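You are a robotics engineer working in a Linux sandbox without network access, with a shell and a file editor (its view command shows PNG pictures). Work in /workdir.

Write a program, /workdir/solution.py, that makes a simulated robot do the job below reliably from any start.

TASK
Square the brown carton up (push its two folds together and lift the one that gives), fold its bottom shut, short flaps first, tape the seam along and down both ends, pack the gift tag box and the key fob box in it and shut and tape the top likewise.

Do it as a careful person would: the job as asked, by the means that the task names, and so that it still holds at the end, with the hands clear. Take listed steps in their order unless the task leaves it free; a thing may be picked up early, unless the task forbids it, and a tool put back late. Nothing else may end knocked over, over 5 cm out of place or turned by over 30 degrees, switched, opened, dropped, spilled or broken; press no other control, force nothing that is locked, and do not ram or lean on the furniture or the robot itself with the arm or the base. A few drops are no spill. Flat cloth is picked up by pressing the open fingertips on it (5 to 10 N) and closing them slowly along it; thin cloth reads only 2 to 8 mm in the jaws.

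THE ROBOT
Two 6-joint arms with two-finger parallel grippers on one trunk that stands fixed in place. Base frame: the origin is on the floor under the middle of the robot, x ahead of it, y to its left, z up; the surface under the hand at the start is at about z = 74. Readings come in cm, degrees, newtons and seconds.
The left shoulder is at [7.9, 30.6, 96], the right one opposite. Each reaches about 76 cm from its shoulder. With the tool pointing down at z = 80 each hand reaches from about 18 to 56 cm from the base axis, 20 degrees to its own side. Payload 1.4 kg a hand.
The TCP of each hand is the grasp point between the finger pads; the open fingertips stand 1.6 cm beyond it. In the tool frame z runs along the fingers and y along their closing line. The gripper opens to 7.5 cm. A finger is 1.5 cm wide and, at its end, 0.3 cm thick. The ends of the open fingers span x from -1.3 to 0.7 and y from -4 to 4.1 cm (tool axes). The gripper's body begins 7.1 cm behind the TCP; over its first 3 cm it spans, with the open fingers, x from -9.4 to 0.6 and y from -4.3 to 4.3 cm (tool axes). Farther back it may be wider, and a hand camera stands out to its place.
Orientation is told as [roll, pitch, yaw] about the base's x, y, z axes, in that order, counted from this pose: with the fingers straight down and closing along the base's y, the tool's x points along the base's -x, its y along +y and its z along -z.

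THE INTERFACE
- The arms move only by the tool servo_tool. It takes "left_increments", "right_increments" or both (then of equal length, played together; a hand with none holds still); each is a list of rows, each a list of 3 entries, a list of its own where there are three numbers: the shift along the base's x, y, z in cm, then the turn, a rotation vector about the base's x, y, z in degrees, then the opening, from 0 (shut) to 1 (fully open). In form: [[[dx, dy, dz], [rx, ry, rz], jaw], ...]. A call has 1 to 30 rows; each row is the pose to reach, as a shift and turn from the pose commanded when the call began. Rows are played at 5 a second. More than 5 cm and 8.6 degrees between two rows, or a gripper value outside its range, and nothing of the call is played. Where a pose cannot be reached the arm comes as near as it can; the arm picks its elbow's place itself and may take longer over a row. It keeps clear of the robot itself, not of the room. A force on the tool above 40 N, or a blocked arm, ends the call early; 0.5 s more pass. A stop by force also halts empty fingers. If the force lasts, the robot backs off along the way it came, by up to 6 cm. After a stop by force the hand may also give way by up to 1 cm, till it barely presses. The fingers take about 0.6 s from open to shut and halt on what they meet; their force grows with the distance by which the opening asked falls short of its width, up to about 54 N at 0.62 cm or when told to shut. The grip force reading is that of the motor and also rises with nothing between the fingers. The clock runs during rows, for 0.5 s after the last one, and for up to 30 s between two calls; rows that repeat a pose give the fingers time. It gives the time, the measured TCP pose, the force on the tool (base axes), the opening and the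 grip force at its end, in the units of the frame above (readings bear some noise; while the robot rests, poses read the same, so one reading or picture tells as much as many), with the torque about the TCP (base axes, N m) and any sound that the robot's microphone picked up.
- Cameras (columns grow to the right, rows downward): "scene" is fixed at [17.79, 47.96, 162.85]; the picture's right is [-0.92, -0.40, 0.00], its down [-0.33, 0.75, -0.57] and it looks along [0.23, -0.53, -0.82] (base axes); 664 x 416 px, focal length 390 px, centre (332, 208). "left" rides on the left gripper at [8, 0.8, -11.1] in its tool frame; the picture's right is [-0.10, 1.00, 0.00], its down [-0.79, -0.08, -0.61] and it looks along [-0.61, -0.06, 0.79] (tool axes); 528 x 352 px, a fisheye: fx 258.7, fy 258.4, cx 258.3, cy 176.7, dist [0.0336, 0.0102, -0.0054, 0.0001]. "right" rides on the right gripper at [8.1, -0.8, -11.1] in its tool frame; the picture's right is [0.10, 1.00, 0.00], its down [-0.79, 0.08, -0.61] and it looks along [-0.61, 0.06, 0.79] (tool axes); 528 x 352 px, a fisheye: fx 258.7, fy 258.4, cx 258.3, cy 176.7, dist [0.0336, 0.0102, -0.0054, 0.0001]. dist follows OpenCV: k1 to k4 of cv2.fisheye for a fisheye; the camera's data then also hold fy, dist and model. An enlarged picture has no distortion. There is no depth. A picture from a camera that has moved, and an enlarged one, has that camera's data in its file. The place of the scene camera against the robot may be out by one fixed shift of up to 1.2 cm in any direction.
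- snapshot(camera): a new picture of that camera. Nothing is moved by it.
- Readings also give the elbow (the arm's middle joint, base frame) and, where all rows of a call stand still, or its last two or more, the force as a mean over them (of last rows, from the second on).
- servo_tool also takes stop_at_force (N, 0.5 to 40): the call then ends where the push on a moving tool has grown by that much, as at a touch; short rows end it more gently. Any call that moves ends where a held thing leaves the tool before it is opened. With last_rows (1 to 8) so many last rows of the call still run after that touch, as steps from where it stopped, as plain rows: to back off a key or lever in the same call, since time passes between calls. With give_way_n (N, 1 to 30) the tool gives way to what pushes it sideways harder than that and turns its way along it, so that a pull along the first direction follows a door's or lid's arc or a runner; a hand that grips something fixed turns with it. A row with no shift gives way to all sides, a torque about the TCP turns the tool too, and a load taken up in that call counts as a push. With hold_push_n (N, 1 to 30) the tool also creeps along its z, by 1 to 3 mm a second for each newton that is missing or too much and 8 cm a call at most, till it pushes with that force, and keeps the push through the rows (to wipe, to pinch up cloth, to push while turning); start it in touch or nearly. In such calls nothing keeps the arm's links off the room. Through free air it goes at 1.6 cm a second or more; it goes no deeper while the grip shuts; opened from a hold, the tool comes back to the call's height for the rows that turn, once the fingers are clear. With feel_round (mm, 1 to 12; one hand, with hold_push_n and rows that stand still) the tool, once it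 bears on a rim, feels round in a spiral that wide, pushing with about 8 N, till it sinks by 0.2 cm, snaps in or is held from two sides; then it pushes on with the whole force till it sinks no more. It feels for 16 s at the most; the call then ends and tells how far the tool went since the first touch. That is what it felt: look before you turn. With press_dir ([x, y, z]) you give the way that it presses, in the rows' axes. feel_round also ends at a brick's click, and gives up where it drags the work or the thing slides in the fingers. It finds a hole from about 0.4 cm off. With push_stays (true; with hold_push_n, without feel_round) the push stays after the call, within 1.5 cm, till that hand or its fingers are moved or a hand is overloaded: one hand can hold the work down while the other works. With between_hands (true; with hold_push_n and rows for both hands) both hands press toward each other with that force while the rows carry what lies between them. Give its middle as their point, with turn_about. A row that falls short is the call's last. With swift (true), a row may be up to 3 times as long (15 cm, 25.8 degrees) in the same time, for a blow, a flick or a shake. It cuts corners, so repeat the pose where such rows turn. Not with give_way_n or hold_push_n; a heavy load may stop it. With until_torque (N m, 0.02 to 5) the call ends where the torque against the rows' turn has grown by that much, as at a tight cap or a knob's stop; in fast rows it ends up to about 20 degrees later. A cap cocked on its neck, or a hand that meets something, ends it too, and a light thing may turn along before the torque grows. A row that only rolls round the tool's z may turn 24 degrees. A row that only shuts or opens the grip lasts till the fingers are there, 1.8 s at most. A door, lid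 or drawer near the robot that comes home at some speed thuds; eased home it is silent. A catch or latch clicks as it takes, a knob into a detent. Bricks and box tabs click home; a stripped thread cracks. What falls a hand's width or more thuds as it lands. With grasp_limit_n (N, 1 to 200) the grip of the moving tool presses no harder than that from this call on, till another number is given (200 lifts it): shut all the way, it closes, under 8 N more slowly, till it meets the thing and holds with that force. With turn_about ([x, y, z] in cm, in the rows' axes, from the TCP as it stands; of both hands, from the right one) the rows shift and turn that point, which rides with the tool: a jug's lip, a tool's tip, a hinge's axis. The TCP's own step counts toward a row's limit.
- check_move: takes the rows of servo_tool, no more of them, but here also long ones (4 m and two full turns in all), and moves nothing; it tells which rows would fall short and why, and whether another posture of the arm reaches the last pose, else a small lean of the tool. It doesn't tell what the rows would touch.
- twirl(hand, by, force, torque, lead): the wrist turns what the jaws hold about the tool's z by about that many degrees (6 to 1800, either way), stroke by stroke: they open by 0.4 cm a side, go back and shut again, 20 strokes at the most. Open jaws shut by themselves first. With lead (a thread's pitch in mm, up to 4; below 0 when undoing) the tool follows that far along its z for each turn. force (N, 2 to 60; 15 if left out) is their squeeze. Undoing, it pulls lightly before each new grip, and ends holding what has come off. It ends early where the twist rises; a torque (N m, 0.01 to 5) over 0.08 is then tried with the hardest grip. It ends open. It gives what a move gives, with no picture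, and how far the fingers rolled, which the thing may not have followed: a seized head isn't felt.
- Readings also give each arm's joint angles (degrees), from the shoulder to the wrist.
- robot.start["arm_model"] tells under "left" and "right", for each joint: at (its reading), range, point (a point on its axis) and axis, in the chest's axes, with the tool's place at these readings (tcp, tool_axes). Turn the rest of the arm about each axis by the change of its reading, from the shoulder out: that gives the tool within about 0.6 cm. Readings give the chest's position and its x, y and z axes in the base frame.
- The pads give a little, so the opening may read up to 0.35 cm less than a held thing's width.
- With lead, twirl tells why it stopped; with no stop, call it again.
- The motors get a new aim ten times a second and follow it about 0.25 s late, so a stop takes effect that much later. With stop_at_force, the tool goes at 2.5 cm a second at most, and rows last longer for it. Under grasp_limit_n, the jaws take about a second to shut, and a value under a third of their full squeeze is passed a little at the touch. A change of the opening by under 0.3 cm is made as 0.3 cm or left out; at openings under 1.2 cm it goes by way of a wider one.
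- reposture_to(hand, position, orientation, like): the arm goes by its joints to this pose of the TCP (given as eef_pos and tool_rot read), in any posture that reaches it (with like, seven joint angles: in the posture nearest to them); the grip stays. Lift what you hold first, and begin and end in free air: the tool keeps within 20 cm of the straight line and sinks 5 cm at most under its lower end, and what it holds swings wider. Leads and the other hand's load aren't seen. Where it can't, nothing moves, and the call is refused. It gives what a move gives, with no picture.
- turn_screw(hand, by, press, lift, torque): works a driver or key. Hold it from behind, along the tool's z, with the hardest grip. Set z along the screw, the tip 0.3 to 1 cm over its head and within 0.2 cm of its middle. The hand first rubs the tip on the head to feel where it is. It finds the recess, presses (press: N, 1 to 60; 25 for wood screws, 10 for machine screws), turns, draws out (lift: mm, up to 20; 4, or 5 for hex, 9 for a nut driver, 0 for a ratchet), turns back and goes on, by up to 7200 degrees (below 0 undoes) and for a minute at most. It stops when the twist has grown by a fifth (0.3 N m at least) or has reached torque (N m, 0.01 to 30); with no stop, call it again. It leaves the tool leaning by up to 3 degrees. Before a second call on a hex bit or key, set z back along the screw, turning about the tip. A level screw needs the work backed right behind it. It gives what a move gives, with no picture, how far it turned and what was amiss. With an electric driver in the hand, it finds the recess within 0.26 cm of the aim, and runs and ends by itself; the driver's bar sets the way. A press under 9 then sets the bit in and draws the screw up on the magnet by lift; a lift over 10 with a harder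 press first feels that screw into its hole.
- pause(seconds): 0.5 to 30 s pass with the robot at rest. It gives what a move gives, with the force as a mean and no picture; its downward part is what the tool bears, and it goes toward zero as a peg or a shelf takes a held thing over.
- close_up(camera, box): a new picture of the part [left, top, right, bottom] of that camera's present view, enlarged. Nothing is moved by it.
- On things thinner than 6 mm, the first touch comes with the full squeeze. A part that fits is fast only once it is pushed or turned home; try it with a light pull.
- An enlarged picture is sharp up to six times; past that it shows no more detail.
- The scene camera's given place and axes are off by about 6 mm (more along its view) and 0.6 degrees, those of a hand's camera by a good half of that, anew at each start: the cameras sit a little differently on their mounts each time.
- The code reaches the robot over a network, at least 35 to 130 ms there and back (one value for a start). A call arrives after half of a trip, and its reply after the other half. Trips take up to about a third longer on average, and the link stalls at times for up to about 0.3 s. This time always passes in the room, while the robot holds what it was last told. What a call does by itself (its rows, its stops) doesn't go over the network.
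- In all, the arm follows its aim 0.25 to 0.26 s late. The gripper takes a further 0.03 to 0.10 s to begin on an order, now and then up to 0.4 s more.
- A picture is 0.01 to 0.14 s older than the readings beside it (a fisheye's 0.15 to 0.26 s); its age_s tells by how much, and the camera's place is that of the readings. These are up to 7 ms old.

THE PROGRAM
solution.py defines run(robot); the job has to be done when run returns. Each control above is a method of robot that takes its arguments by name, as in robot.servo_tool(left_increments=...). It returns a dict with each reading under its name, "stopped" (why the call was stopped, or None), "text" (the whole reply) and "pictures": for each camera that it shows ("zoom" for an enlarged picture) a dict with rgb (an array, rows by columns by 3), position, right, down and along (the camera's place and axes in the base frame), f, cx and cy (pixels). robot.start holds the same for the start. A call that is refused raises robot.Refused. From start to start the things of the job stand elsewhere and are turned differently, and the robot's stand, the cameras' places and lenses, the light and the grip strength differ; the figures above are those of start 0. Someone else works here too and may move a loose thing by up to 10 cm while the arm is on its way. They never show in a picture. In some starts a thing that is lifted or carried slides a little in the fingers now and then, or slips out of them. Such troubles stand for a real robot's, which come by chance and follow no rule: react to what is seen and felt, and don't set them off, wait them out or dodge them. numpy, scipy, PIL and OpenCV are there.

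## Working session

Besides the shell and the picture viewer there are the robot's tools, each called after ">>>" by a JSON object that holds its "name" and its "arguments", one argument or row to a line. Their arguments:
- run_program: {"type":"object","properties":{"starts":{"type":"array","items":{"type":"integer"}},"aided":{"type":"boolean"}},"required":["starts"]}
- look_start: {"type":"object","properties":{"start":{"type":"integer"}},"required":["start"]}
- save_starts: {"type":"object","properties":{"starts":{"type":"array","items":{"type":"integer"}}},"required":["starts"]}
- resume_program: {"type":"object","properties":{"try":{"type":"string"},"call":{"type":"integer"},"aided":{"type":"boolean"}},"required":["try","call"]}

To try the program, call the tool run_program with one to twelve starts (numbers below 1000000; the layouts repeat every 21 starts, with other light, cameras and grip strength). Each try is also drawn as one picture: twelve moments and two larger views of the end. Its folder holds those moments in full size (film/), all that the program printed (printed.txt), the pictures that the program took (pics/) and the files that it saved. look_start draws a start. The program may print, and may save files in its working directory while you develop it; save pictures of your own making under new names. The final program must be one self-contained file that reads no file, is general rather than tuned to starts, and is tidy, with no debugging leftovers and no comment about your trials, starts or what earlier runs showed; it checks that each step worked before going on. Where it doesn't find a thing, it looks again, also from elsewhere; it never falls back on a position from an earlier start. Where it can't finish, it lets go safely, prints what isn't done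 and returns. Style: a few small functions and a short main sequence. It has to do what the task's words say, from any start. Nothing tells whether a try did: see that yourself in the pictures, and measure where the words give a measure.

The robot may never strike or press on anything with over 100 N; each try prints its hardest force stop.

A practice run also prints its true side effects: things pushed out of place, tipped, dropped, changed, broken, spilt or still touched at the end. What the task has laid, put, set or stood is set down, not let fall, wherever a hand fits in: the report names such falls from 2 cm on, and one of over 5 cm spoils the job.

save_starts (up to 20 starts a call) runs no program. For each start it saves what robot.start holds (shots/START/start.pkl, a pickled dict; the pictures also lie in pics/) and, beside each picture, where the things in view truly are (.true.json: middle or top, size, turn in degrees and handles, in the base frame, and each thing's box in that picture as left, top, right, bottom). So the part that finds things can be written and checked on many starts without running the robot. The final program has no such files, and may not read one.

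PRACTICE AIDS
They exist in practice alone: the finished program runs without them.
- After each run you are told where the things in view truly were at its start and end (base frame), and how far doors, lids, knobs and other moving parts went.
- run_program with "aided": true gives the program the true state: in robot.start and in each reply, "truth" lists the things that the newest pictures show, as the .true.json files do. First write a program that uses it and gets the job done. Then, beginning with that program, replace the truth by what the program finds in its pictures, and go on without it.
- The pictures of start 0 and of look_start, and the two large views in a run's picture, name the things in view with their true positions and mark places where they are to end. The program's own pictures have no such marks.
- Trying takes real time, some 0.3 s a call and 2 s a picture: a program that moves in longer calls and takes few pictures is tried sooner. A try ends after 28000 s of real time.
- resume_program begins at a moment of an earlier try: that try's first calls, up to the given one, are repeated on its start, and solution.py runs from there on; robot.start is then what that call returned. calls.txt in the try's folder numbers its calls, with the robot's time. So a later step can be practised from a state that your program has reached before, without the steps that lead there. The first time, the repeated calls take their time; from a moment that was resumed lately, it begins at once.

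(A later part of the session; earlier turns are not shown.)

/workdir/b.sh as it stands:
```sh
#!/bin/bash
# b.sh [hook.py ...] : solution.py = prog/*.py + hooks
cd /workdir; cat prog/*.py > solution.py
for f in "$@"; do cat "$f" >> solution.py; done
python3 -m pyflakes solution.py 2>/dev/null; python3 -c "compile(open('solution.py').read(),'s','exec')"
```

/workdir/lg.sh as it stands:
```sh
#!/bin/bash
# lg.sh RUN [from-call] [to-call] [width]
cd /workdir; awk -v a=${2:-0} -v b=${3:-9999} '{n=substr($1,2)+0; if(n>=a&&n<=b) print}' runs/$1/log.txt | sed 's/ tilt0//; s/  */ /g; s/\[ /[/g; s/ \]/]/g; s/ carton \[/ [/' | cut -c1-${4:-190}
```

```bash
cd /workdir && cat prog/d_handle.py prog/f_main.py; cat dev/hook.py
```

```text
# ---------------------------------------------------------------- handling things

def tries(what, done, count=4):
    """Counts attempts until the thing is done."""
    for attempt in range(count):
        if done():
            return
        yield attempt
    check(done(), f"it didn't work to {what}")


@contextmanager
def careful(rig):
    """Whatever goes wrong within, the hands end free, so that they can look and try again."""
    try:
        yield
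    except Failed as trouble:
        print("Trouble:", trouble)
        let_go(rig)


def let_go(rig):
    """Takes the force off, lays back what is still held and draws the hands away."""
    for arm in rig.arms[::-1]:
        for _ in range(3):
            if arm.held and abs(arm.gap() - arm.held.width) > .8:
                frame = held_frame(arm)
                arm.held.pose, arm.held = vec(*frame.origin[:2], bearing(frame.axes[:, 0])), None
            with suppress(Failed):
                (lay_back if arm.held else back_off)(arm)
                break


def back_off(arm, distance=5):
    p, R = arm.pose()
    jaw = max(arm.jaw, min(1, (arm.gap() + 1.5) / OPENING))
    ways = [[Goal(p, R, jaw), Goal(p + way * distance, R, jaw)] for way in (-R @ Z, unit(Z - R @ Z), Z, NONE)]
    arm.move(*max(ways, key=lambda goals: min(arm.slack(goals), 1) + min(arm.room(goals, jaw)[1], 1)), step=1.5)


def grasping(grasp, frame, jaw=None):
    return Goal(frame(*grasp[0]), frame.axes @ grasp[1], jaw)


def holding(thing, grasp, frame, *loads):
    return grasping(grasp, frame)._replace(loads=[(frame(*thing.balance), -Z * thing.weight), *loads])


def held_frame(arm):
    (p, R), (place, axes), frame = arm.pose(), arm.grasp, Frame(NONE)
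    frame.axes = R @ axes.T
    frame.origin = p - frame.axes @ place
    return frame


def take(arm, thing, grasp, skew=0):
    """Grips the thing; fingers that come down askew turn it by that much."""
    arm.travel(grasping(grasp, Frame(thing.pose + Z * skew, 8), 1.0))
    thing.pose = confirm(thing, [arm]) + Z * skew
    arm.move(*(grasping(grasp, Frame(thing.pose, lift), thing.jaw) for lift in (7, 0)))
    arm.grip(0, thing.squeeze)
    check(abs(arm.gap() - thing.width) < .6, f"the {thing.name} isn't in the fingers")
    arm.held, arm.grasp = thing, grasp


def put_down(arm, pose):
    thing, grasp = arm.held, arm.grasp
    arm.move(*(holding(thing, grasp, Frame(pose, lift)) for lift in (.5, 0)), grasping(grasp, Frame(pose)), step=.6)
    arm.held, thing.pose = None, vec(*pose)
    arm.grip((thing.width + 1.5) / OPENING)
    arm.move(grasping(grasp, Frame(pose, 8)), step=2)


def lay_back(arm):
    arm.travel(holding(arm.held, arm.grasp, Frame(arm.held.pose, 10)))
    put_down(arm, arm.held.pose)


def carry(arm, end):
    """Carries the held thing just over the table, round other things, or else over them."""
    start = arm.held.pose
    vias = sorted(product(range(38, 62, 4), range(-58, 33, 5), (start[2], end[2])),
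                  key=lambda via: length(via[:2] - start[:2]) + length(via[:2] - end[:2]))
    for lift, *corners in [(1.8, start, end), *((1.8, start, via, end) for via in vias[:50]), (10, start, end)]:
        goals = [holding(arm.held, arm.grasp, Frame(pose, lift))
                 for leg in zip(corners, corners[1:]) for pose in between(*leg)]
        room = arm.room(goals, arm.held.width / OPENING)
        if room.min() > min(room[0], room[-1], 1.2) - .3 and arm.slack(goals) > 0:
            return arm.move(*goals, step=1.5)
    raise Failed(f"there is no way for the {arm.held.name}")


def slide(rig, thing, goal, spots, height=1.2, tilt=16, force=6):
    """Presses on a thing of that height, with each arm at its spot along it, and drags it to the goal."""
    def press(arm, pose, lift=0, push=NONE):
        heading = bearing(Frame(start)(spots[arm], 0, 0) - arm.shoulder) + pose[2] - start[2]
        return fingertip(Frame(pose, height + lift)(spots[arm], 0, 0), aim(heading, tilt), .7, push * force)

    def drag(arm):
        pull = unit(press(arm, goal).p - press(arm, start).p) * .37
        return [press(arm, start), press(arm, start, 0, -Z),
                *(press(arm, pose, 0, pull - Z) for pose in between(start, goal)),
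                press(arm, goal, 0, -Z), press(arm, goal), press(arm, goal, 4)]
    start = thing.pose
    rig.travel({arm: press(arm, start, 7) for arm in spots})
    confirm(thing, spots)
    rig.move({arm: drag(arm) for arm in spots})
    thing.pose = goal


def room_for(rig, thing, place):
    points = np.vstack([solid.surface() for solid in thing.solids(place)])
    return min(solid.distance(points).min() for other in rig.things if other is not thing for solid in other.solids())


def plan_shift(rig, thing, arms, places):
    """The first free place that an arm can take the thing to, with that arm, its best grasp and skew."""
    def ease(option):
        arm, grasp, skew, end = option
        goals = [grasping(grasp, Frame(pose, lift)) for pose in (thing.pose + Z * skew, end) for lift in (0, 4, 8)]
        slack = arm.slack(goals) / 15
        return slack if slack < .1 else min(slack, arm.room(goals, thing.jaw, thing).min() / .7, 1 - abs(skew) / 30)
    for place in places:
        ends = [vec(*place) + Z * turn for turn in range(-720, 721, thing.period)
                if abs(place[2] + turn - thing.pose[2]) <= 180]
        if room_for(rig, thing, place) > .8:
            best = max(product(arms, thing.grasps, thing.skews, ends), key=ease)
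            if ease(best) > .2:
                return best
    return None


def relocate(rig, thing, arms, places, stopovers=(), tolerance=2.0):
    """Moves a box or the gun to one of the places, if need be by way of a stopover."""
    def arrived():
        return any(near(thing.pose, place, tolerance, 10, thing.period) for place in places)
    for _ in tries(f"move the {thing.name}", arrived, 5):
        rig.travel({arm: arm.home for arm in rig.arms})
        plan = plan_shift(rig, thing, arms, [*places, *stopovers])
        check(plan, f"no hand can move the {thing.name}")
        arm, grasp, skew, end = plan
        with careful(rig):
            take(arm, thing, grasp, skew)
            carry(arm, end)
            put_down(arm, end)
            if recognise(thing, [arm.look()]):
                continue
        find(thing, [arm], spans=(16, 16, 100))


# ---------------------------------------------------------------- the job

def find_things(rig):
    """Finds everything roughly from above, calibrates on the flat carton, then finds the rest exactly."""
    things, views = rig.things, [arm.look() for arm in rig.arms]
    rig.things = [Thing("working place", None, Shape([block((30, -75, 0), (70, 35, 8))]), NONE)]
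    for arm in rig.arms:
        arm.travel(arm.home)
        views.append(arm.look())
    for thing, spans in ((rig.carton, (12, 24, 42)), (rig.tags, (20, 25, 90)), (rig.fobs, (20, 25, 90))):
        thing.pose = next(rough_poses(thing, thing.form, views, spans))
    check(any(calibrate(rig, 3) > .6 for _ in range(3)), "the carton isn't to be seen")
    find(rig.gun, [rig.right], spans=(16, 18, 42))
    rig.gun_home = rig.gun.pose
    for box in (rig.tags, rig.fobs):
        find(box, [rig.left], spans=(11, 11, 90))
    rig.things = things


def set_boxes_aside(rig):
    """Puts each box in its waiting place; one that is in the other's way goes to a stopover first."""
    def is_aside(box):
        return near(box.pose, places[box], 2, 10)
    stopovers = [(x, y, azimuth) for x in (50, 44, 56) for y in (12, 6, 18) for azimuth in (0, 30, -30)]
    places = {rig.fobs: vec(60.5, 21.5, -12), rig.tags: vec(61, 12.5, -12)}
    for _ in tries("set the boxes aside", lambda: all(map(is_aside, places))):
        rig.travel({arm: arm.home for arm in rig.arms})
        box, other = sorted(places, key=lambda box: (is_aside(box), -room_for(rig, box, places[box])))
        if room_for(rig, box, places[box]) > .8 and plan_shift(rig, box, rig.arms, [places[box], *stopovers]):
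            relocate(rig, box, rig.arms, [places[box]], stopovers)
        else:
            relocate(rig, other, rig.arms, [STAGING], stopovers)


def make_room(rig):
    """Sets the boxes and the gun aside and lays the carton in the middle, where both arms calibrate on it."""
    set_boxes_aside(rig)
    lay_out(rig, 5, 90)
    check(any(calibrate(rig, 6) > .7 for _ in range(2)), "the arms can't be calibrated")
    find(rig.gun, [rig.right])
    relocate(rig, rig.gun, [rig.right], [GUN_REST])


def shut_bottom(rig):
    turn_to(rig, Form("standing", 87.4), 90)
    fold_far_flap(rig, packed=False)
    fold_near_flap(rig)


def pack_boxes(rig):
    turn_to(rig, rig.carton.form._replace(stance="on end"), 180)
    turn_to(rig, Form("standing", 92.6, below=90), 180)
    pack(rig, rig.tags, 3.2, 4, 0, [(-1.5, 22, 15, 10), (-3.5, 13, 10, 3), (-5.5, 7, 12, 0), (-7, 1.3, 12, 0)])
    pack(rig, rig.fobs, 2.8, 0, .6, [(1.5, 22, 15, 10), (.8, 13, 10, 4), (.2, 7, 8, 2), (-.2, .9, 7, 0)])


def shut_top(rig):
    fold_far_flap(rig, packed=True)
    fold_near_flap(rig)


def tidy_up(rig):
    relocate(rig, rig.gun, [rig.right], [rig.gun_home])
    for arm in rig.arms:
        arm.travel(arm.home)


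STEPS = [("finding the things", find_things), ("making room", make_room), ("squaring the carton up", square_up),
         ("folding the bottom shut", shut_bottom), ("taping the bottom", tape_shut), ("packing the boxes", pack_boxes),
         ("folding the top shut", shut_top), ("taping the top", tape_shut)]


def run(robot):
    rig, left_to_do = Rig(robot), list(STEPS)
    with careful(rig):
        while left_to_do:
            left_to_do[0][1](rig)
            left_to_do.pop(0)
    with careful(rig):
        tidy_up(rig)
    print("Not done: " + ", ".join(name for name, _ in left_to_do) if left_to_do else "Done.")


# ================= dev hook
import sys, pickle, zlib
np.set_printoptions(precision=1, suppress=True, linewidth=200)
D = dict(n=0, seen={}, shots=[], states={}, last={}, theta=2, recs=[], rig=None, t=0, fit=None)
NAMES = {"F": "brown carton", "R": "brown carton right wall", "B": "brown carton back wall", "L": "brown carton left wall"}
for _s, _n in (("F", "front"), ("R", "right"), ("B", "back"), ("L", "left")):
    NAMES[_s + "BF"], NAMES[_s + "TF"] = f"brown carton {_n} bottom flap", f"brown carton {_n} top flap"
def panels(theta, flaps):
    u, w, n = np.eye(3); s = u * cos(theta) + n * sin(theta); L = -11 * u + n * CARD / 2; out = []
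    for name, a, e, ln, hh, inward in (("F", L, u, 22, 5.05, n), ("R", L + 22 * u, s, 15, 4.7, np.cross(s, w)), ("B", L + 15 * s, u, 22, 5.05, -n), ("L", L, s, 15, 4.7, -np.cross(s, w))):
        mid = a + e * ln / 2 - inward * CARD / 2; out.append((name, mid))
        for end, sg in (("B", -1), ("T", 1)):
            f = flaps.get(name + end + "F", 0); out.append((name + end + "F", mid + sg * w * hh + (sg * w * cos(f) + inward * sin(f)) * 3.8))
    return out
def true_carton(S=None):
    S = S or D["seen"]; now = lambda k: S[NAMES[k]]["now"]
    th = [now(k) if k != "B" else 180 - now(k) for k in "LRB" if NAMES[k] in S]
    theta = D["theta"] = th[0] if th else D["theta"]
    flaps = {k: now(k) for k in NAMES if len(k) == 3 and NAMES[k] in S}
    B = panels(theta, flaps); mid = np.mean([b[1] for b in B if len(b[0]) == 1], 0)
    M = np.array([b[1] - mid for b in B if NAMES[b[0]] in S]); P = np.array([S[NAMES[b[0]]]["centre"] for b in B if NAMES[b[0]] in S])
    if len(P) < 3: return None
    A = Rotation.align_vectors(P - P.mean(0), M - M.mean(0))[0].as_matrix()
    return P.mean(0) - A @ M.mean(0), A, theta, flaps
def true_pose(thing):
    S = D["seen"]
    if thing.colour == "brown":
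        t = true_carton()
        if t is None: return None, ""
        c, A, th, fl = t; up = np.abs(A[2]).argmax()
        return vec(*c[:2], bearing(A[:, 1 if up == 0 else 0])), f"z{c[2]:.1f} tilt{np.degrees(np.arccos(min(1,abs(A[2, up])))):.0f} th{th:.0f} " + " ".join(f"{k[:2]}{v:.0f}" for k, v in fl.items() if abs(v) > 3)
    t = S.get({"tape gun": "blue tape gun"}.get(thing.name, thing.name))
    if t is None: return None, ""
    return (vec(*t["handles"][0][:2], t["yaw"]), f"tilt{t.get('tilt', 0)} z{t['handles'][0][2]} " + "OU"[thing.form is UPRIGHT]) if thing.colour == "blue" else (vec(*t["centre"][:2], t["yaw"] + 90), f"z{t['centre'][2]:.1f}")
def where(k=2):
    f, N = sys._getframe(1), []
    while f:
        if f.f_code.co_name[0] not in "<_" and f.f_code.co_name != "print" and f.f_code.co_name not in ("call", "play", "move", "both", "roll", "run", "go", "where", "log", "recognise", "tell", "seat"): N.append(f.f_code.co_name)
        if f.f_code.co_name == "run": break
        f = f.f_back
    return "<".join(N[:k])
LOG, _print, MAX_TROUBLE = open("log.txt", "w"), print, 9
def log(*a): _print(f"[{D['n']} {D['t']:.0f}s]", *a, file=LOG, flush=True)
def print(*a):
    log(*a); _print(f"[{D['n']}]", *a); D["troubles"] = D.get("troubles", 0) + (a[0] == "Trouble:")
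    if D["troubles"] > MAX_TROUBLE: raise Abort
class Abort(BaseException): pass
def tell(thing, tag=""):
    p, info = true_pose(thing)
    if p is None: return log(tag, thing.name, thing.pose, "no truth")
    e = thing.pose - p; e[2] = wrap(e[2], period=thing.period)
    log(tag, thing.name.split()[1], thing.pose, "err", e, info)
def state(rig):
    return dict(arms=[(a.errors, a.order, a.give, a.jaw, a.mount, a.held and a.held.name, a.grasp) for a in rig.arms], casts=[list(a.casts) for a in rig.arms], n=D["n"], extra={k: v for k, v in vars(rig).items() if isinstance(v, (int, float, np.ndarray, bool))},
                things={t.name: (t.pose.copy(), tuple(t.form) if isinstance(t.form, Form) else "O" if t.form is OVERTURNED else None, t in rig.things, None) for t in (rig.carton, rig.tags, rig.fobs, rig.gun)})
def restore(rig, S):
    T = {t.name: t for t in rig.things}; D["n"] = S["n"]; vars(rig).update(S.get("extra", {}))
    for a, s in zip(rig.arms, S["arms"]): a.errors, a.order, a.give, a.jaw, a.mount, held, a.grasp = s; a.held = T.get(held)
    for a, c in zip(rig.arms, S.get("casts", ())): a.casts = c
    for name, (pose, form, there, home) in S["things"].items():
        t = T[name]; t.pose = pose
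        if home is not None and t is rig.gun: rig.gun_home = home
        if form: t.form = OVERTURNED if form == "O" else Form(*form)
        if not there: rig.things.remove(t)
class _Robot:
    def __init__(s, r): s.r, s.start, s.Refused = r, r.start, r.Refused
    def __getattr__(s, name):
        def _f(**k):
            rig = D["rig"]
            if rig: D["states"][D["n"]] = pickle.dumps(state(rig))
            D["n"] += 1
            try: r = getattr(s.r, name)(**k)
            except s.Refused as e: log("REFUSED", where(), e); raise
            D["t"] = r.get("t", D["t"])
            if r.get("truth"): D["seen"] = {t["name"]: t for t in r["truth"]}
            if r.get("stopped"): log("STOP", where(), r["stopped"])
            for l in r["text"].splitlines():
                if l.startswith("heard:") or "out of reach" in l: log(where(), l[:150])
            if rig:
                for t in (rig.tags, rig.fobs, rig.gun):
                    p = true_pose(t)[0]
                    if p is not None:
                        if t.name in D["last"] and length(p[:2] - D["last"][t.name][:2]) > 1.5 and t not in (rig.left.held, rig.right.held): log("MOVED", t.name, D["last"][t.name], p, where())
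                        D["last"][t.name] = p
            if name == "snapshot" and k["camera"] != "scene":
                D["shots"].append((k["camera"], r["pictures"][k["camera"]], {**{a: b for a, b in rig.reading.items() if a not in ("pictures", "truth")}, "errors": (rig.left.errors.copy(), rig.right.errors.copy()), "seen": D["seen"], "n": D["n"]}))
            return r
        return _f
_look, _recognise, _best_fit, _calibrate, _run, _move = Arm.look, recognise, best_fit, calibrate, run, Rig.move
def look(arm):
    v = _look(arm); v.index = len(D["shots"]) - 1; return v
Arm.look = look
def best_fit(*a):
    f = _best_fit(*a); D["fit"].append(f); return f
def recognise(thing, views, forms=(), *a, **k):
    D["fit"] = []; before = thing.pose.copy(); D["recs"].append((D["n"], thing.name, before, [tuple(f) for f in forms or [thing.form] if isinstance(f, Form)], [v.index for v in views], a, k, where()))
    ok = _recognise(thing, views, forms, *a, **k); f = max(D["fit"], key=worth)
    tell(thing, f"{'' if ok else 'NOT FOUND '}{where()} #{len(D['recs']) - 1} {f.count}/{f.share:.2f} d{length((thing.pose - before)[:2]):.1f} " + (f.form[0][:2] + ",".join(f"{x:.0f}" for x in f.form[1:5]) if isinstance(f.form, Form) and f.form != FLAT else ""))
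    return ok
_fetch_gun, _lay_back = fetch_gun, lay_back
def _inhand(arm):
    t = D["seen"].get("blue tape gun"); F = held_frame(arm); return t and (F.of(vec(*t["centre"])), F.of(vec(*t["handles"][0])))
def fetch_gun(rig):
    s = _fetch_gun(rig); log("  seat %.2f" % s, _inhand(rig.right)); return s
def calibrate(rig, count):
    s = _calibrate(rig, count); tell(rig.carton, f"calib {s:.2f} L{rig.left.errors[:9]} R{rig.right.errors[:9]}"); return s
def move(rig, ways, *a, **k):
    _move(rig, ways, *a, **k); w = where(1)
    if w == "run_tape" and rig.right in ways:
        C, a = seam(rig.carton), rig.right; p, R = a.pose(); G = R @ a.grasp[1].T; r = held_frame(a)(*ROLLER)
        log("  roller", C.of(r), "push", a.push(r, [(p + G @ (rig.gun.balance - a.grasp[0]), -Z * rig.gun.weight)]) @ C.axes, "axis", np.degrees(G[:, 2] @ C.axes)[::2], "slope %.0f" % np.degrees(np.arctan2(-G[2, 0], -G[:, 0] @ C.U)), "slack %.0f" % a.slack(ways[a]), true_pose(rig.carton)[0], true_pose(rig.carton)[1][:14])
    elif any(x in w for x in VERBOSE):
        t = true_pose(rig.carton)
        log(" ", w, *[f"{arm.name[0]} miss{arm.pose()[0] - g[-1].p}" for arm, g in ways.items()], t[0], t[1])
Rig.move = move
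VERBOSE = ("slide", "push_folds", "tumble", "centre", "short", "crease", "drag", "shut_flaps", "run_tape", "lower_in")
RESUME, ONLY = None, None
class _Rig(Rig):
    def __init__(s, robot):
        if RESUME and not robot.start.get("pictures", {}).keys() >= {"left", "right"}:
            robot.start = {**robot.start, "pictures": {h: dict(position=NONE, right=X, down=Y, along=Z) for h in ("left", "right")}}
        super().__init__(robot); D["rig"] = s
        if RESUME: restore(s, pickle.loads(RESUME))
Rig = _Rig
def run(robot):
    r = _Robot(robot); D["seen"] = {t["name"]: t for t in robot.start.get("truth", [])}
    if ONLY: STEPS[:] = ONLY
    STEPS[:] = [(n, (lambda rig, n=n, f=f: (log("=====", n), f(rig)))) for n, f in STEPS]
    try: _run(r)
    except Abort: pass
    finally:
        pickle.dump((robot.start, D["shots"], D["seen"], D["recs"]), open("data.pkl", "wb")); pickle.dump(D["states"], open("states.pkl", "wb"))
```

```bash
cd /workdir && ./lg.sh 129_start59 | tail -22; ./lg.sh 129_start52 | tail -22; ./b.sh dev/hook.py; tail -5 solution.py
```

```text
[69 99s] confirm<take #8 92/0.98 d0.1 gun [47. -46.2 -102.] err [-0.6 -1. -1.] z76.9 U
[70 101s] gun before grip 0 200 handle in tool [-0.2 0.3 -0.3] centre [-6.8 2.2 6.3] phi 45 gap 5.28 force 0.0 tilt 0 foot [74.0, 79.8]
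[71 103s] gun after grip 0 200 handle in tool [-0.3 0.4 -0.4] centre [-6.9 2.2 6.2] phi 45 gap 2.18 force 50.5 tilt 0 foot [74.0, 79.8]
[73 110s] gun before grip 0 7 handle in tool [-0.8 0.1 0.1] centre [-7.3 1.8 6.6] phi 45 gap 2.18 force 51.3 tilt 90 foot [76.2, 108.3]
[74 111s] gun after grip 0 7 handle in tool [-0.8 0.1 0.] centre [-7.4 1.7 6.7] phi 46 gap 2.22 force 6.7 tilt 90 foot [76.2, 108.2]
[75 117s] gun before grip 0 200 handle in tool [0.2 0.2 2.4] centre [8.6 1.9 6.8] phi 153 gap 2.22 force 7.8 tilt 87 foot [75.4, 107.7]
[76 118s] gun after grip 0 200 handle in tool [0.3 0.3 2.4] centre [8.6 2.1 6.8] phi 152 gap 2.18 force 51.2 tilt 88 foot [75.4, 107.8]
[79 130s] gun before grip 0.49333333333333335 200 handle in tool [-0.7 -0.4 2.2] centre [6.7 1.1 8.] phi 142 gap 2.18 force 51.2 tilt 179 foot [73.7, 80.0]
[80 131s] gun after grip 0.49333333333333335 200 handle in tool [0.2 -0.6 2.1] centre [8.2 0.8 7.1] phi 148 gap 3.68 force 0.1 tilt 176 foot [72.7, 80.8]
[83 134s] ===== park
[86 137s] find<is_ready #9 53/0.64 d0.6 gun [47.5 -46.6 -100.] err [-0.4 -0.5 -1.] tilt176 z76.1 O
[90 145s] confirm<take #10 68/0.93 d0.4 gun [47.4 -47. -100.1] err [-0.5 -0.9 -1.1] tilt176 z76.1 O
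[91 148s] gun before grip 0 200 handle in tool [0.1 0.3 0.3] centre [-6.9 -1.3 6.5] phi 41 gap 5.28 force 0.0 tilt 176 foot [72.7, 80.8]
[92 150s] gun after grip 0 200 handle in tool [0.1 0.4 0.4] centre [-6.9 -1.3 6.5] phi 41 gap 2.18 force 51.5 tilt 176 foot [72.8, 80.7]
[94 156s] gun before grip 0 7 handle in tool [-0.3 0. 1.] centre [-7.3 -1.8 7.1] phi 41 gap 2.18 force 51.3 tilt 94 foot [75.5, 108.1]
[95 158s] gun after grip 0 7 handle in tool [-0.3 0. 0.9] centre [-7.3 -1.8 7.1] phi 42 gap 2.2 force 6.0 tilt 94 foot [75.5, 108.1]
[96 163s] gun before grip 0 200 handle in tool [1.7 0.3 1.5] centre [9.6 -1.3 6.8] phi 146 gap 2.18 force 5.6 tilt 98 foot [74.1, 107.0]
[97 165s] gun after grip 0 200 handle in tool [1.8 0.2 1.5] centre [9.6 -1.5 6.7] phi 147 gap 2.18 force 50.3 tilt 98 foot [74.1, 106.9]
[100 176s] gun before grip 0.49333333333333335 200 handle in tool [0.9 -0.4 1.4] centre [8.6 -2.3 6.7] phi 146 gap 2.18 force 50.4 tilt 1 foot [73.9, 80.0]
[101 178s] gun after grip 0.49333333333333335 200 handle in tool [1.1 -0.3 1.4] centre [8.7 -2.2 6.7] phi 145 gap 3.68 force 0.1 tilt 0 foot [74.0, 79.8]
[105 182s] find<is_ready #11 85/0.92 d0.6 gun [47.2 -47.6 -99.6] err [-0.4 -0.4 -0.6] z76.9 U
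[105 182s] Done.
[60 91s] confirm<take #5 94/0.97 d0.1 gun [46.7 -46.9 -102.] err [-0.1 -0.5 -1.] z76.9 U
[61 93s] gun before grip 0 200 handle in tool [-0.7 -0.1 0.1] centre [-7.3 1.7 6.7] phi 45 gap 5.29 force 0.2 tilt 0 foot [74.0, 79.8]
[62 95s] gun after grip 0 200 handle in tool [-0.7 -0.1 0.1] centre [-7.3 1.8 6.6] phi 45 gap 2.2 force 50.1 tilt 0 foot [74.0, 79.8]
[64 102s] gun before grip 0 7 handle in tool [-1.1 -0.3 0.7] centre [-7.6 1.4 7.4] phi 46 gap 2.2 force 50.2 tilt 89 foot [75.5, 107.6]
[65 104s] gun after grip 0 7 handle in tool [-1. -0.3 0.8] centre [-7.5 1.3 7.4] phi 46 gap 2.2 force 6.1 tilt 90 foot [75.5, 107.6]
[66 109s] gun before grip 0 200 handle in tool [1.4 0.2 2.4] centre [9.6 1.7 6.9] phi 151 gap 2.23 force 6.9 tilt 86 foot [74.4, 106.7]
[67 111s] gun after grip 0 200 handle in tool [1.4 0.2 2.4] centre [9.6 1.8 6.8] phi 151 gap 2.2 force 48.1 tilt 86 foot [74.4, 106.6]
[70 122s] gun before grip 0.49333333333333335 200 handle in tool [0.2 -0.1 2.4] centre [7.7 1.5 8.] phi 143 gap 2.2 force 47.8 tilt 178 foot [73.4, 80.3]
[71 124s] gun after grip 0.49333333333333335 200 handle in tool [0.8 -0.4 2.2] centre [8.7 1. 7.1] phi 148 gap 3.67 force 0.1 tilt 176 foot [72.7, 80.8]
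[74 127s] ===== park
[77 130s] find<is_ready #6 50/0.61 d1.2 gun [46.8 -48.1 -100.] err [-0.4 -0.8 0.] tilt176 z76.1 O
[81 139s] confirm<take #7 69/0.92 d0.4 gun [47.1 -47.9 -100.6] err [-0.1 -0.6 -0.6] tilt176 z76.1 O
[82 142s] gun before grip 0 200 handle in tool [-0.1 -0.2 0.4] centre [-7.1 -1.8 6.5] phi 41 gap 5.29 force 0.0 tilt 176 foot [72.7, 80.8]
[83 144s] gun after grip 0 200 handle in tool [-0.2 -0. 0.4] centre [-7.2 -1.7 6.5] phi 41 gap 2.2 force 49.9 tilt 176 foot [72.8, 80.7]
[85 150s] gun before grip 0 7 handle in tool [-0.4 -0.4 1.1] centre [-7.4 -2. 7.2] phi 41 gap 2.2 force 49.9 tilt 93 foot [75.1, 107.7]
[86 152s] gun after grip 0 7 handle in tool [-0.4 -0.4 1.] centre [-7.4 -2. 7.3] phi 42 gap 2.2 force 5.9 tilt 93 foot [75.2, 107.8]
[87 157s] gun before grip 0 200 handle in tool [2.1 0.2 1.5] centre [9.8 -1.5 6.8] phi 146 gap 2.2 force 6.0 tilt 99 foot [73.8, 106.6]
[88 159s] gun after grip 0 200 handle in tool [2.2 0.2 1.4] centre [10. -1.5 6.6] phi 147 gap 2.2 force 49.2 tilt 98 foot [73.7, 106.5]
[91 171s] gun before grip 0.49333333333333335 200 handle in tool [1.1 -0.1 1.5] centre [8.8 -2. 6.6] phi 146 gap 2.2 force 49.0 tilt 1 foot [73.8, 80.1]
[92 174s] gun after grip 0.49333333333333335 200 handle in tool [1.1 -0. 1.4] centre [8.8 -2. 6.8] phi 145 gap 3.67 force 0.0 tilt 0 foot [74.0, 79.8]
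[96 178s] find<is_ready #8 80/0.88 d1.2 gun [46.8 -49.1 -99.5] err [-0.5 -1.1 -0.5] z76.9 U
[96 178s] Done.
    STEPS[:] = [(n, (lambda rig, n=n, f=f: (log("=====", n), f(rig)))) for n, f in STEPS]
    try: _run(r)
    except Abort: pass
    finally:
        pickle.dump((robot.start, D["shots"], D["seen"], D["recs"]), open("data.pkl", "wb")); pickle.dump(D["states"], open("states.pkl", "wb"))
```

>>> {"name": "run_program", "arguments": {
  "starts": [33,57,52,54,48,61,63],
  "aided": true
}}

```text
start 33: the program ran to its end; ended at 1200 s after 616 calls; force stops 0; side effects: none; picture: runs/130_start33/film.png
truly, at the start (base frame, cm): brown carton middle [47.9, -15.3, 74.2], turned -79.0 degrees; gift tag box middle [63.3, -0.5, 77.7], turned 82.0 degrees; brown carton inside top [43.6, -16.1, 81.8], turned -79.0 degrees; key fob box middle [51.3, 10.9, 77.0], turned -20.0 degrees; brown carton front bottom flap middle [39.2, -17.0, 74.2], turned to 0.0 degrees (shut 90.0, open 0.0); brown carton left bottom flap middle [38.9, -13.4, 74.8], turned to 0.0 degrees (shut 90.0, open 0.0); brown carton back bottom flap middle [42.0, -31.7, 75.1], turned to 0.0 degrees (shut 90.0, open 0.0); brown carton left wall middle [47.3, -11.8, 74.8], turned to 2.0 degrees (shut 90.0, open 0.0); brown carton back wall middle [50.7, -30.0, 75.1], turned to 178.0 degrees (shut 90.0, open 0.0); brown carton left top flap middle [55.6, -10.3, 74.8], turned to 0.0 degrees (shut 90.0, open 0.0); brown carton front top flap middle [56.7, -13.6, 74.2], turned to 0.0 degrees (shut 90.0, open 0.0); brown carton back top flap middle [59.5, -28.4, 75.1], turned to 0.0 degrees (shut 90.0, open 0.0); blue tape gun middle [51.2, -56.3, 76.9], turned 8.0 degrees
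truly, at the end (base frame, cm): brown carton middle [42.2, -10.3, 79.2], turned 160.0 degrees; brown carton front top flap middle [43.5, -6.7, 84.3], turned to 90.2 degrees (shut 90.0, open 0.0); brown carton right top flap middle [37.8, -0.5, 83.6], turned to 95.4 degrees (shut 90.0, open 0.0); brown carton right wall middle [34.2, 0.8, 79.2], turned to 89.1 degrees (shut 90.0, open 0.0); brown carton back top flap middle [46.0, 0.6, 84.3], turned to 90.3 degrees (shut 90.0, open 0.0); brown carton left top flap middle [51.7, -5.6, 83.9], turned to 90.0 degrees (shut 90.0, open 0.0); brown carton back wall middle [47.3, 4.2, 79.2], turned to 90.9 degrees (shut 90.0, open 0.0)
truly, parts that move: brown carton front bottom flap turns from 90 (shut) to 0 (open) degrees: 0 at the start, -0.8 to 90.4 on the way, 90 at the end; brown carton left bottom flap turns from 90 (shut) to 0 (open) degrees: 0 at the start, 0 to 166.4 on the way, 89.7 at the end; brown carton back bottom flap turns from 90 (shut) to 0 (open) degrees: 0 at the start, -0.5 to 90.5 on the way, 90 at the end; brown carton left wall turns from 90 (shut) to 0 (open) degrees: 2 at the start, 2 to 135 on the way, 89.1 at the end; brown carton back wall turns from 90 (shut) to 0 (open) degrees: 178 at the start, 45 to 178 on the way, 90.9 at the end; brown carton left top flap turns from 90 (shut) to 0 (open) degrees: 0 at the start, 0 to 95.7 on the way, 90 at the end; brown carton front top flap turns from 90 (shut) to 0 (open) degrees: 0 at the start, -1.2 to 90.3 on the way, 90.2 at the end; brown carton back top flap turns from 90 (shut) to 0 (open) degrees: 0 at the start, -0.9 to 90.3 on the way, 90.3 at the end
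[438] Trouble: stopped in row 10 (left hand): the held thing left the tool; the commanded pose is now the measured one
[459] Trouble: the key fob box may have been moved
[616] Done.

start 57: the program ran to its end; ended at 1145 s after 597 calls; force stops 0; side effects: none; picture: runs/130_start57/film.png
truly, at the start (base frame, cm): brown carton middle [46.3, -16.1, 74.2], turned -107.0 degrees; gift tag box middle [55.7, 4.8, 77.7], turned -92.0 degrees; brown carton inside top [42.1, -14.8, 81.8], turned -107.0 degrees; key fob box middle [57.9, 16.3, 77.0], turned -48.0 degrees; brown carton back bottom flap middle [33.4, -27.8, 75.1], turned to 0.0 degrees (shut 90.0, open 0.0); brown carton right bottom flap middle [32.7, -31.2, 74.4], turned to -0.0 degrees (shut 90.0, open 0.0); brown carton back wall middle [41.9, -30.4, 75.1], turned to 178.0 degrees (shut 90.0, open 0.0); brown carton front bottom flap middle [37.8, -13.5, 74.2], turned to 0.0 degrees (shut 90.0, open 0.0); brown carton left bottom flap middle [39.2, -10.2, 74.8], turned to 0.0 degrees (shut 90.0, open 0.0); brown carton right wall middle [40.8, -33.8, 74.4], turned to 2.0 degrees (shut 90.0, open 0.0); brown carton left wall middle [47.4, -12.7, 74.8], turned to 2.0 degrees (shut 90.0, open 0.0); brown carton back top flap middle [50.3, -33.0, 75.1], turned to 0.0 degrees (shut 90.0, open 0.0); brown carton right top flap middle [48.9, -36.3, 74.4], turned to -0.0 degrees (shut 90.0, open 0.0); brown carton front top flap middle [54.8, -18.7, 74.2], turned to 0.0 degrees (shut 90.0, open 0.0); brown carton left top flap middle [55.5, -15.3, 74.8], turned to 0.0 degrees (shut 90.0, open 0.0)
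truly, at the end (base frame, cm): brown carton middle [42.0, -9.9, 79.2], turned 160.0 degrees; brown carton front top flap middle [43.3, -6.3, 84.3], turned to 90.1 degrees (shut 90.0, open 0.0); brown carton right top flap middle [37.6, -0.1, 83.6], turned to 95.2 degrees (shut 90.0, open 0.0); brown carton right wall middle [34.0, 1.1, 79.2], turned to 89.3 degrees (shut 90.0, open 0.0); brown carton back top flap middle [45.8, 1.0, 84.3], turned to 90.3 degrees (shut 90.0, open 0.0); brown carton left top flap middle [51.5, -5.2, 83.9], turned to 90.0 degrees (shut 90.0, open 0.0); brown carton back wall middle [47.1, 4.6, 79.2], turned to 90.7 degrees (shut 90.0, open 0.0)
truly, parts that move: brown carton back bottom flap turns from 90 (shut) to 0 (open) degrees: 0 at the start, -1.4 to 90.5 on the way, 90 at the end; brown carton right bottom flap turns from 90 (shut) to 0 (open) degrees: -0 at the start, -0 to 167 on the way, 91.9 at the end; brown carton back wall turns from 90 (shut) to 0 (open) degrees: 178 at the start, 45 to 178 on the way, 90.7 at the end; brown carton front bottom flap turns from 90 (shut) to 0 (open) degrees: 0 at the start, -0.8 to 90.4 on the way, 90 at the end; brown carton left bottom flap turns from 90 (shut) to 0 (open) degrees: 0 at the start, 0 to 167.4 on the way, 89.7 at the end; brown carton right wall turns from 90 (shut) to 0 (open) degrees: 2 at the start, 2 to 135 on the way, 89.3 at the end; brown carton left wall turns from 90 (shut) to 0 (open) degrees: 2 at the start, 2 to 135 on the way, 89.3 at the end; brown carton back top flap turns from 90 (shut) to 0 (open) degrees: 0 at the start, -0.7 to 90.4 on the way, 90.3 at the end
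[515] Trouble: the tape gun has slid in the fingers
[597] Done.

start 52: the program ran to its end; ended at 1136 s after 574 calls; force stops 0; side effects: none; picture: runs/130_start52/film.png
truly, at the start (base frame, cm): brown carton middle [45.4, -6.0, 74.2], turned -45.0 degrees; gift tag box middle [55.5, 14.9, 77.7], turned -72.0 degrees; brown carton inside top [42.3, -9.1, 81.8], turned -45.0 degrees; key fob box middle [39.4, 26.7, 77.0], turned 91.0 degrees; brown carton left bottom flap middle [36.9, -9.5, 74.8], turned to 0.0 degrees (shut 90.0, open 0.0); brown carton front bottom flap middle [39.1, -12.2, 74.2], turned to 0.0 degrees (shut 90.0, open 0.0); brown carton left wall middle [43.0, -3.5, 74.8], turned to 2.0 degrees (shut 90.0, open 0.0); brown carton back bottom flap middle [49.7, -22.9, 75.1], turned to 0.0 degrees (shut 90.0, open 0.0); brown carton left top flap middle [49.0, 2.5, 74.8], turned to 0.0 degrees (shut 90.0, open 0.0); brown carton front top flap middle [51.8, 0.3, 74.2], turned to 0.0 degrees (shut 90.0, open 0.0); brown carton back wall middle [56.0, -16.6, 75.1], turned to 178.0 degrees (shut 90.0, open 0.0); brown carton back top flap middle [62.3, -10.4, 75.1], turned to 0.0 degrees (shut 90.0, open 0.0)
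truly, at the end (base frame, cm): brown carton middle [41.7, -9.7, 79.2], turned 160.0 degrees; brown carton front top flap middle [43.0, -6.1, 84.3], turned to 90.1 degrees (shut 90.0, open 0.0); brown carton right top flap middle [37.3, 0.1, 83.5], turned to 95.7 degrees (shut 90.0, open 0.0); brown carton right wall middle [33.7, 1.3, 79.2], turned to 89.2 degrees (shut 90.0, open 0.0); brown carton back top flap middle [45.4, 1.2, 84.3], turned to 90.3 degrees (shut 90.0, open 0.0); brown carton back wall middle [46.7, 4.8, 79.2], turned to 90.8 degrees (shut 90.0, open 0.0)
truly, parts that move: brown carton left bottom flap turns from 90 (shut) to 0 (open) degrees: 0 at the start, 0 to 168.6 on the way, 89.7 at the end; brown carton front bottom flap turns from 90 (shut) to 0 (open) degrees: 0 at the start, 0 to 90.5 on the way, 90 at the end; brown carton left wall turns from 90 (shut) to 0 (open) degrees: 2 at the start, 2 to 135 on the way, 89.2 at the end; brown carton back bottom flap turns from 90 (shut) to 0 (open) degrees: 0 at the start, -0.9 to 90.5 on the way, 90 at the end; brown carton left top flap turns from 90 (shut) to 0 (open) degrees: 0 at the start, 0 to 92.5 on the way, 90 at the end; brown carton front top flap turns from 90 (shut) to 0 (open) degrees: 0 at the start, -1.8 to 90.3 on the way, 90.1 at the end; brown carton back wall turns from 90 (shut) to 0 (open) degrees: 178 at the start, 45 to 178 on the way, 90.8 at the end; brown carton back top flap turns from 90 (shut) to 0 (open) degrees: 0 at the start, -1.5 to 90.3 on the way, 90.3 at the end
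[199] Trouble: the brown carton may have been moved
[574] Done.

start 54: the program ran to its end; ended at 1075 s after 565 calls; force stops 0; side effects: none; picture: runs/130_start54/film.png
truly, at the start (base frame, cm): brown carton middle [47.9, -15.3, 74.2], turned -79.0 degrees; gift tag box middle [63.3, -0.5, 77.7], turned 82.0 degrees; brown carton inside top [43.6, -16.1, 81.8], turned -79.0 degrees; key fob box middle [51.3, 10.9, 77.0], turned -20.0 degrees; brown carton front bottom flap middle [39.2, -17.0, 74.2], turned to 0.0 degrees (shut 90.0, open 0.0); brown carton left bottom flap middle [38.9, -13.4, 74.8], turned to 0.0 degrees (shut 90.0, open 0.0); brown carton back bottom flap middle [42.0, -31.7, 75.1], turned to 0.0 degrees (shut 90.0, open 0.0); brown carton left wall middle [47.3, -11.8, 74.8], turned to 2.0 degrees (shut 90.0, open 0.0); brown carton back wall middle [50.7, -30.0, 75.1], turned to 178.0 degrees (shut 90.0, open 0.0); brown carton left top flap middle [55.6, -10.3, 74.8], turned to 0.0 degrees (shut 90.0, open 0.0); brown carton front top flap middle [56.7, -13.6, 74.2], turned to 0.0 degrees (shut 90.0, open 0.0); brown carton back top flap middle [59.5, -28.4, 75.1], turned to 0.0 degrees (shut 90.0, open 0.0)
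truly, at the end (base frame, cm): brown carton middle [41.6, -9.8, 79.2], turned 158.0 degrees; brown carton front top flap middle [43.1, -6.2, 84.3], turned to 90.1 degrees (shut 90.0, open 0.0); brown carton right top flap middle [37.6, 0.2, 83.6], turned to 95.3 degrees (shut 90.0, open 0.0); brown carton right wall middle [34.1, 1.6, 79.2], turned to 89.3 degrees (shut 90.0, open 0.0); brown carton back top flap middle [45.8, 1.0, 84.3], turned to 90.3 degrees (shut 90.0, open 0.0); brown carton left top flap middle [51.3, -5.4, 83.9], turned to 90.0 degrees (shut 90.0, open 0.0); brown carton back wall middle [47.3, 4.5, 79.2], turned to 90.7 degrees (shut 90.0, open 0.0)
truly, parts that move: brown carton front bottom flap turns from 90 (shut) to 0 (open) degrees: 0 at the start, -0.4 to 90.4 on the way, 90 at the end; brown carton left bottom flap turns from 90 (shut) to 0 (open) degrees: 0 at the start, 0 to 167.7 on the way, 89.7 at the end; brown carton back bottom flap turns from 90 (shut) to 0 (open) degrees: 0 at the start, -2 to 90.5 on the way, 90 at the end; brown carton left wall turns from 90 (shut) to 0 (open) degrees: 2 at the start, 2 to 135 on the way, 89.3 at the end; brown carton back wall turns from 90 (shut) to 0 (open) degrees: 178 at the start, 45 to 178 on the way, 90.7 at the end; brown carton left top flap turns from 90 (shut) to 0 (open) degrees: 0 at the start, 0 to 94.4 on the way, 90 at the end; brown carton front top flap turns from 90 (shut) to 0 (open) degrees: 0 at the start, -1.2 to 90.3 on the way, 90.1 at the end; brown carton back top flap turns from 90 (shut) to 0 (open) degrees: 0 at the start, -2.3 to 90.3 on the way, 90.3 at the end
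[565] Done.

start 48: the program ran to its end; ended at 1225 s after 633 calls; force stops 0; side effects: none; picture: runs/130_start48/film.png
truly, at the start (base frame, cm): brown carton middle [51.2, -11.2, 74.2], turned -90.0 degrees; gift tag box middle [60.7, 9.0, 77.7], turned -160.0 degrees; brown carton inside top [46.7, -11.2, 81.8], turned -90.0 degrees; key fob box middle [51.6, 20.3, 77.0], turned -180.0 degrees; brown carton back bottom flap middle [42.3, -26.2, 75.1], turned to 0.0 degrees (shut 90.0, open 0.0); blue tape gun middle [52.2, -50.2, 76.9], turned 0.0 degrees; brown carton right wall middle [51.2, -29.7, 74.4], turned to 2.0 degrees (shut 90.0, open 0.0); brown carton back wall middle [51.2, -26.2, 75.1], turned to 178.0 degrees (shut 90.0, open 0.0)
truly, at the end (base frame, cm): brown carton middle [42.2, -10.9, 79.2], turned 161.0 degrees; brown carton front top flap middle [43.5, -7.3, 84.3], turned to 90.2 degrees (shut 90.0, open 0.0); brown carton right top flap middle [37.7, -1.2, 83.6], turned to 95.2 degrees (shut 90.0, open 0.0); brown carton right wall middle [34.1, 0.0, 79.2], turned to 89.2 degrees (shut 90.0, open 0.0); brown carton back top flap middle [45.8, 0.0, 84.3], turned to 90.3 degrees (shut 90.0, open 0.0); brown carton left top flap middle [51.6, -6.1, 83.9], turned to 90.0 degrees (shut 90.0, open 0.0); brown carton back wall middle [47.1, 3.6, 79.2], turned to 90.8 degrees (shut 90.0, open 0.0)
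truly, parts that move: brown carton back bottom flap turns from 90 (shut) to 0 (open) degrees: 0 at the start, -1.9 to 90.5 on the way, 90 at the end; brown carton right wall turns from 90 (shut) to 0 (open) degrees: 2 at the start, 2 to 135 on the way, 89.2 at the end; brown carton back wall turns from 90 (shut) to 0 (open) degrees: 178 at the start, 45 to 178 on the way, 90.8 at the end; brown carton front bottom flap turns from 90 (shut) to 0 (open) degrees: 0 at the start, -0.2 to 90.4 on the way, 90 at the end; brown carton left bottom flap turns from 90 (shut) to 0 (open) degrees: 0 at the start, 0 to 167.2 on the way, 89.7 at the end; brown carton right bottom flap turns from 90 (shut) to 0 (open) degrees: -0 at the start, -0 to 167 on the way, 91.4 at the end; brown carton left wall turns from 90 (shut) to 0 (open) degrees: 2 at the start, 2 to 135 on the way, 89.2 at the end; brown carton left top flap turns from 90 (shut) to 0 (open) degrees: 0 at the start, 0 to 96.6 on the way, 90 at the end
[633] Done.

start 61: the program ran to its end; ended at 1152 s after 599 calls; force stops 0; side effects: none; picture: runs/130_start61/film.png
truly, at the start (base frame, cm): brown carton middle [46.3, -16.8, 74.2], turned -88.0 degrees; gift tag box middle [57.0, 0.8, 77.7], turned -85.0 degrees; brown carton inside top [41.9, -17.0, 81.8], turned -88.0 degrees; key fob box middle [49.4, 13.2, 77.0], turned 4.0 degrees; brown carton front bottom flap middle [37.5, -17.1, 74.2], turned to 0.0 degrees (shut 90.0, open 0.0); brown carton left bottom flap middle [37.7, -13.6, 74.8], turned to 0.0 degrees (shut 90.0, open 0.0); brown carton back bottom flap middle [38.0, -32.1, 75.1], turned to 0.0 degrees (shut 90.0, open 0.0); brown carton left wall middle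 [46.2, -13.3, 74.8], turned to 2.0 degrees (shut 90.0, open 0.0); brown carton right bottom flap middle [38.5, -35.6, 74.4], turned to -0.0 degrees (shut 90.0, open 0.0); brown carton back wall middle [46.9, -31.8, 75.1], turned to 178.0 degrees (shut 90.0, open 0.0); brown carton right wall middle [47.0, -35.3, 74.4], turned to 2.0 degrees (shut 90.0, open 0.0); brown carton left top flap middle [54.7, -13.0, 74.8], turned to 0.0 degrees (shut 90.0, open 0.0); brown carton front top flap middle [55.2, -16.5, 74.2], turned to 0.0 degrees (shut 90.0, open 0.0); brown carton back top flap middle [55.7, -31.5, 75.1], turned to 0.0 degrees (shut 90.0, open 0.0); brown carton right top flap middle [55.5, -35.0, 74.4], turned to -0.0 degrees (shut 90.0, open 0.0)
truly, at the end (base frame, cm): brown carton middle [42.7, -9.3, 79.2], turned 162.0 degrees; brown carton front top flap middle [43.9, -5.7, 84.3], turned to 90.2 degrees (shut 90.0, open 0.0); brown carton right top flap middle [38.0, 0.4, 83.6], turned to 95.1 degrees (shut 90.0, open 0.0); brown carton right wall middle [34.4, 1.5, 79.2], turned to 89.2 degrees (shut 90.0, open 0.0); brown carton back top flap middle [46.1, 1.7, 84.3], turned to 90.3 degrees (shut 90.0, open 0.0); brown carton left top flap middle [52.0, -4.3, 83.9], turned to 90.0 degrees (shut 90.0, open 0.0); brown carton back wall middle [47.3, 5.4, 79.2], turned to 90.8 degrees (shut 90.0, open 0.0)
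truly, parts that move: brown carton front bottom flap turns from 90 (shut) to 0 (open) degrees: 0 at the start, 0 to 90.5 on the way, 90 at the end; brown carton left bottom flap turns from 90 (shut) to 0 (open) degrees: 0 at the start, 0 to 167.9 on the way, 89.7 at the end; brown carton back bottom flap turns from 90 (shut) to 0 (open) degrees: 0 at the start, -1.8 to 90.5 on the way, 90 at the end; brown carton left wall turns from 90 (shut) to 0 (open) degrees: 2 at the start, 2 to 135 on the way, 89.2 at the end; brown carton right bottom flap turns from 90 (shut) to 0 (open) degrees: -0 at the start, -0 to 167.2 on the way, 92.3 at the end; brown carton back wall turns from 90 (shut) to 0 (open) degrees: 178 at the start, 45 to 178 on the way, 90.8 at the end; brown carton right wall turns from 90 (shut) to 0 (open) degrees: 2 at the start, 2 to 135 on the way, 89.2 at the end; brown carton left top flap turns from 90 (shut) to 0 (open) degrees: 0 at the start, 0 to 99.2 on the way, 90 at the end
[286] Trouble: the tape gun has slid in the fingers
[599] Done.

start 63: the program ran to its end; ended at 1132 s after 600 calls; force stops 0; side effects: none; picture: runs/130_start63/film.png
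truly, at the start (base frame, cm): brown carton middle [45.4, -25.7, 74.2], turned -101.0 degrees; gift tag box middle [63.6, -5.3, 77.7], turned -51.0 degrees; brown carton inside top [41.1, -24.9, 81.8], turned -101.0 degrees; key fob box middle [57.7, 8.7, 77.0], turned 59.0 degrees; brown carton back bottom flap middle [33.8, -38.7, 75.1], turned to 0.0 degrees (shut 90.0, open 0.0); brown carton front bottom flap middle [36.7, -24.0, 74.2], turned to 0.0 degrees (shut 90.0, open 0.0); brown carton left bottom flap middle [37.8, -20.6, 74.8], turned to 0.0 degrees (shut 90.0, open 0.0); brown carton back wall middle [42.5, -40.4, 75.1], turned to 178.0 degrees (shut 90.0, open 0.0); brown carton left wall middle [46.1, -22.3, 74.8], turned to 2.0 degrees (shut 90.0, open 0.0); brown carton back top flap middle [51.2, -42.2, 75.1], turned to 0.0 degrees (shut 90.0, open 0.0); brown carton front top flap middle [54.2, -27.5, 74.2], turned to 0.0 degrees (shut 90.0, open 0.0); brown carton left top flap middle [54.5, -24.0, 74.8], turned to 0.0 degrees (shut 90.0, open 0.0)
truly, at the end (base frame, cm): brown carton middle [42.4, -10.0, 79.2], turned 162.0 degrees; brown carton front top flap middle [43.5, -6.4, 84.3], turned to 90.1 degrees (shut 90.0, open 0.0); brown carton right top flap middle [37.6, -0.3, 83.6], turned to 95.4 degrees (shut 90.0, open 0.0); brown carton right wall middle [34.0, 0.8, 79.2], turned to 89.2 degrees (shut 90.0, open 0.0); brown carton back top flap middle [45.7, 1.0, 84.3], turned to 90.3 degrees (shut 90.0, open 0.0); brown carton left top flap middle [51.6, -5.0, 83.9], turned to 90.0 degrees (shut 90.0, open 0.0); brown carton back wall middle [46.9, 4.7, 79.2], turned to 90.8 degrees (shut 90.0, open 0.0)
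truly, parts that move: brown carton back bottom flap turns from 90 (shut) to 0 (open) degrees: 0 at the start, -2.3 to 90.5 on the way, 90 at the end; brown carton front bottom flap turns from 90 (shut) to 0 (open) degrees: 0 at the start, 0 to 90.4 on the way, 90 at the end; brown carton left bottom flap turns from 90 (shut) to 0 (open) degrees: 0 at the start, 0 to 167.9 on the way, 89.7 at the end; brown carton back wall turns from 90 (shut) to 0 (open) degrees: 178 at the start, 45 to 178 on the way, 90.8 at the end; brown carton left wall turns from 90 (shut) to 0 (open) degrees: 2 at the start, 2 to 135 on the way, 89.2 at the end; brown carton back top flap turns from 90 (shut) to 0 (open) degrees: 0 at the start, -1.1 to 90.3 on the way, 90.3 at the end; brown carton front top flap turns from 90 (shut) to 0 (open) degrees: 0 at the start, -1 to 90.3 on the way, 90.1 at the end; brown carton left top flap turns from 90 (shut) to 0 (open) degrees: 0 at the start, 0 to 95.7 on the way, 90 at the end
[58] Trouble: left hand out of reach, approached as far as the arm can: row 1 (row 1: the arm can't take that pose from this posture; short by 0.0 cm and 3.0 degrees)
[339] Trouble: stopped in row 14 (right hand): the held thing left the tool; the commanded pose is now the measured one
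[600] Done.
```

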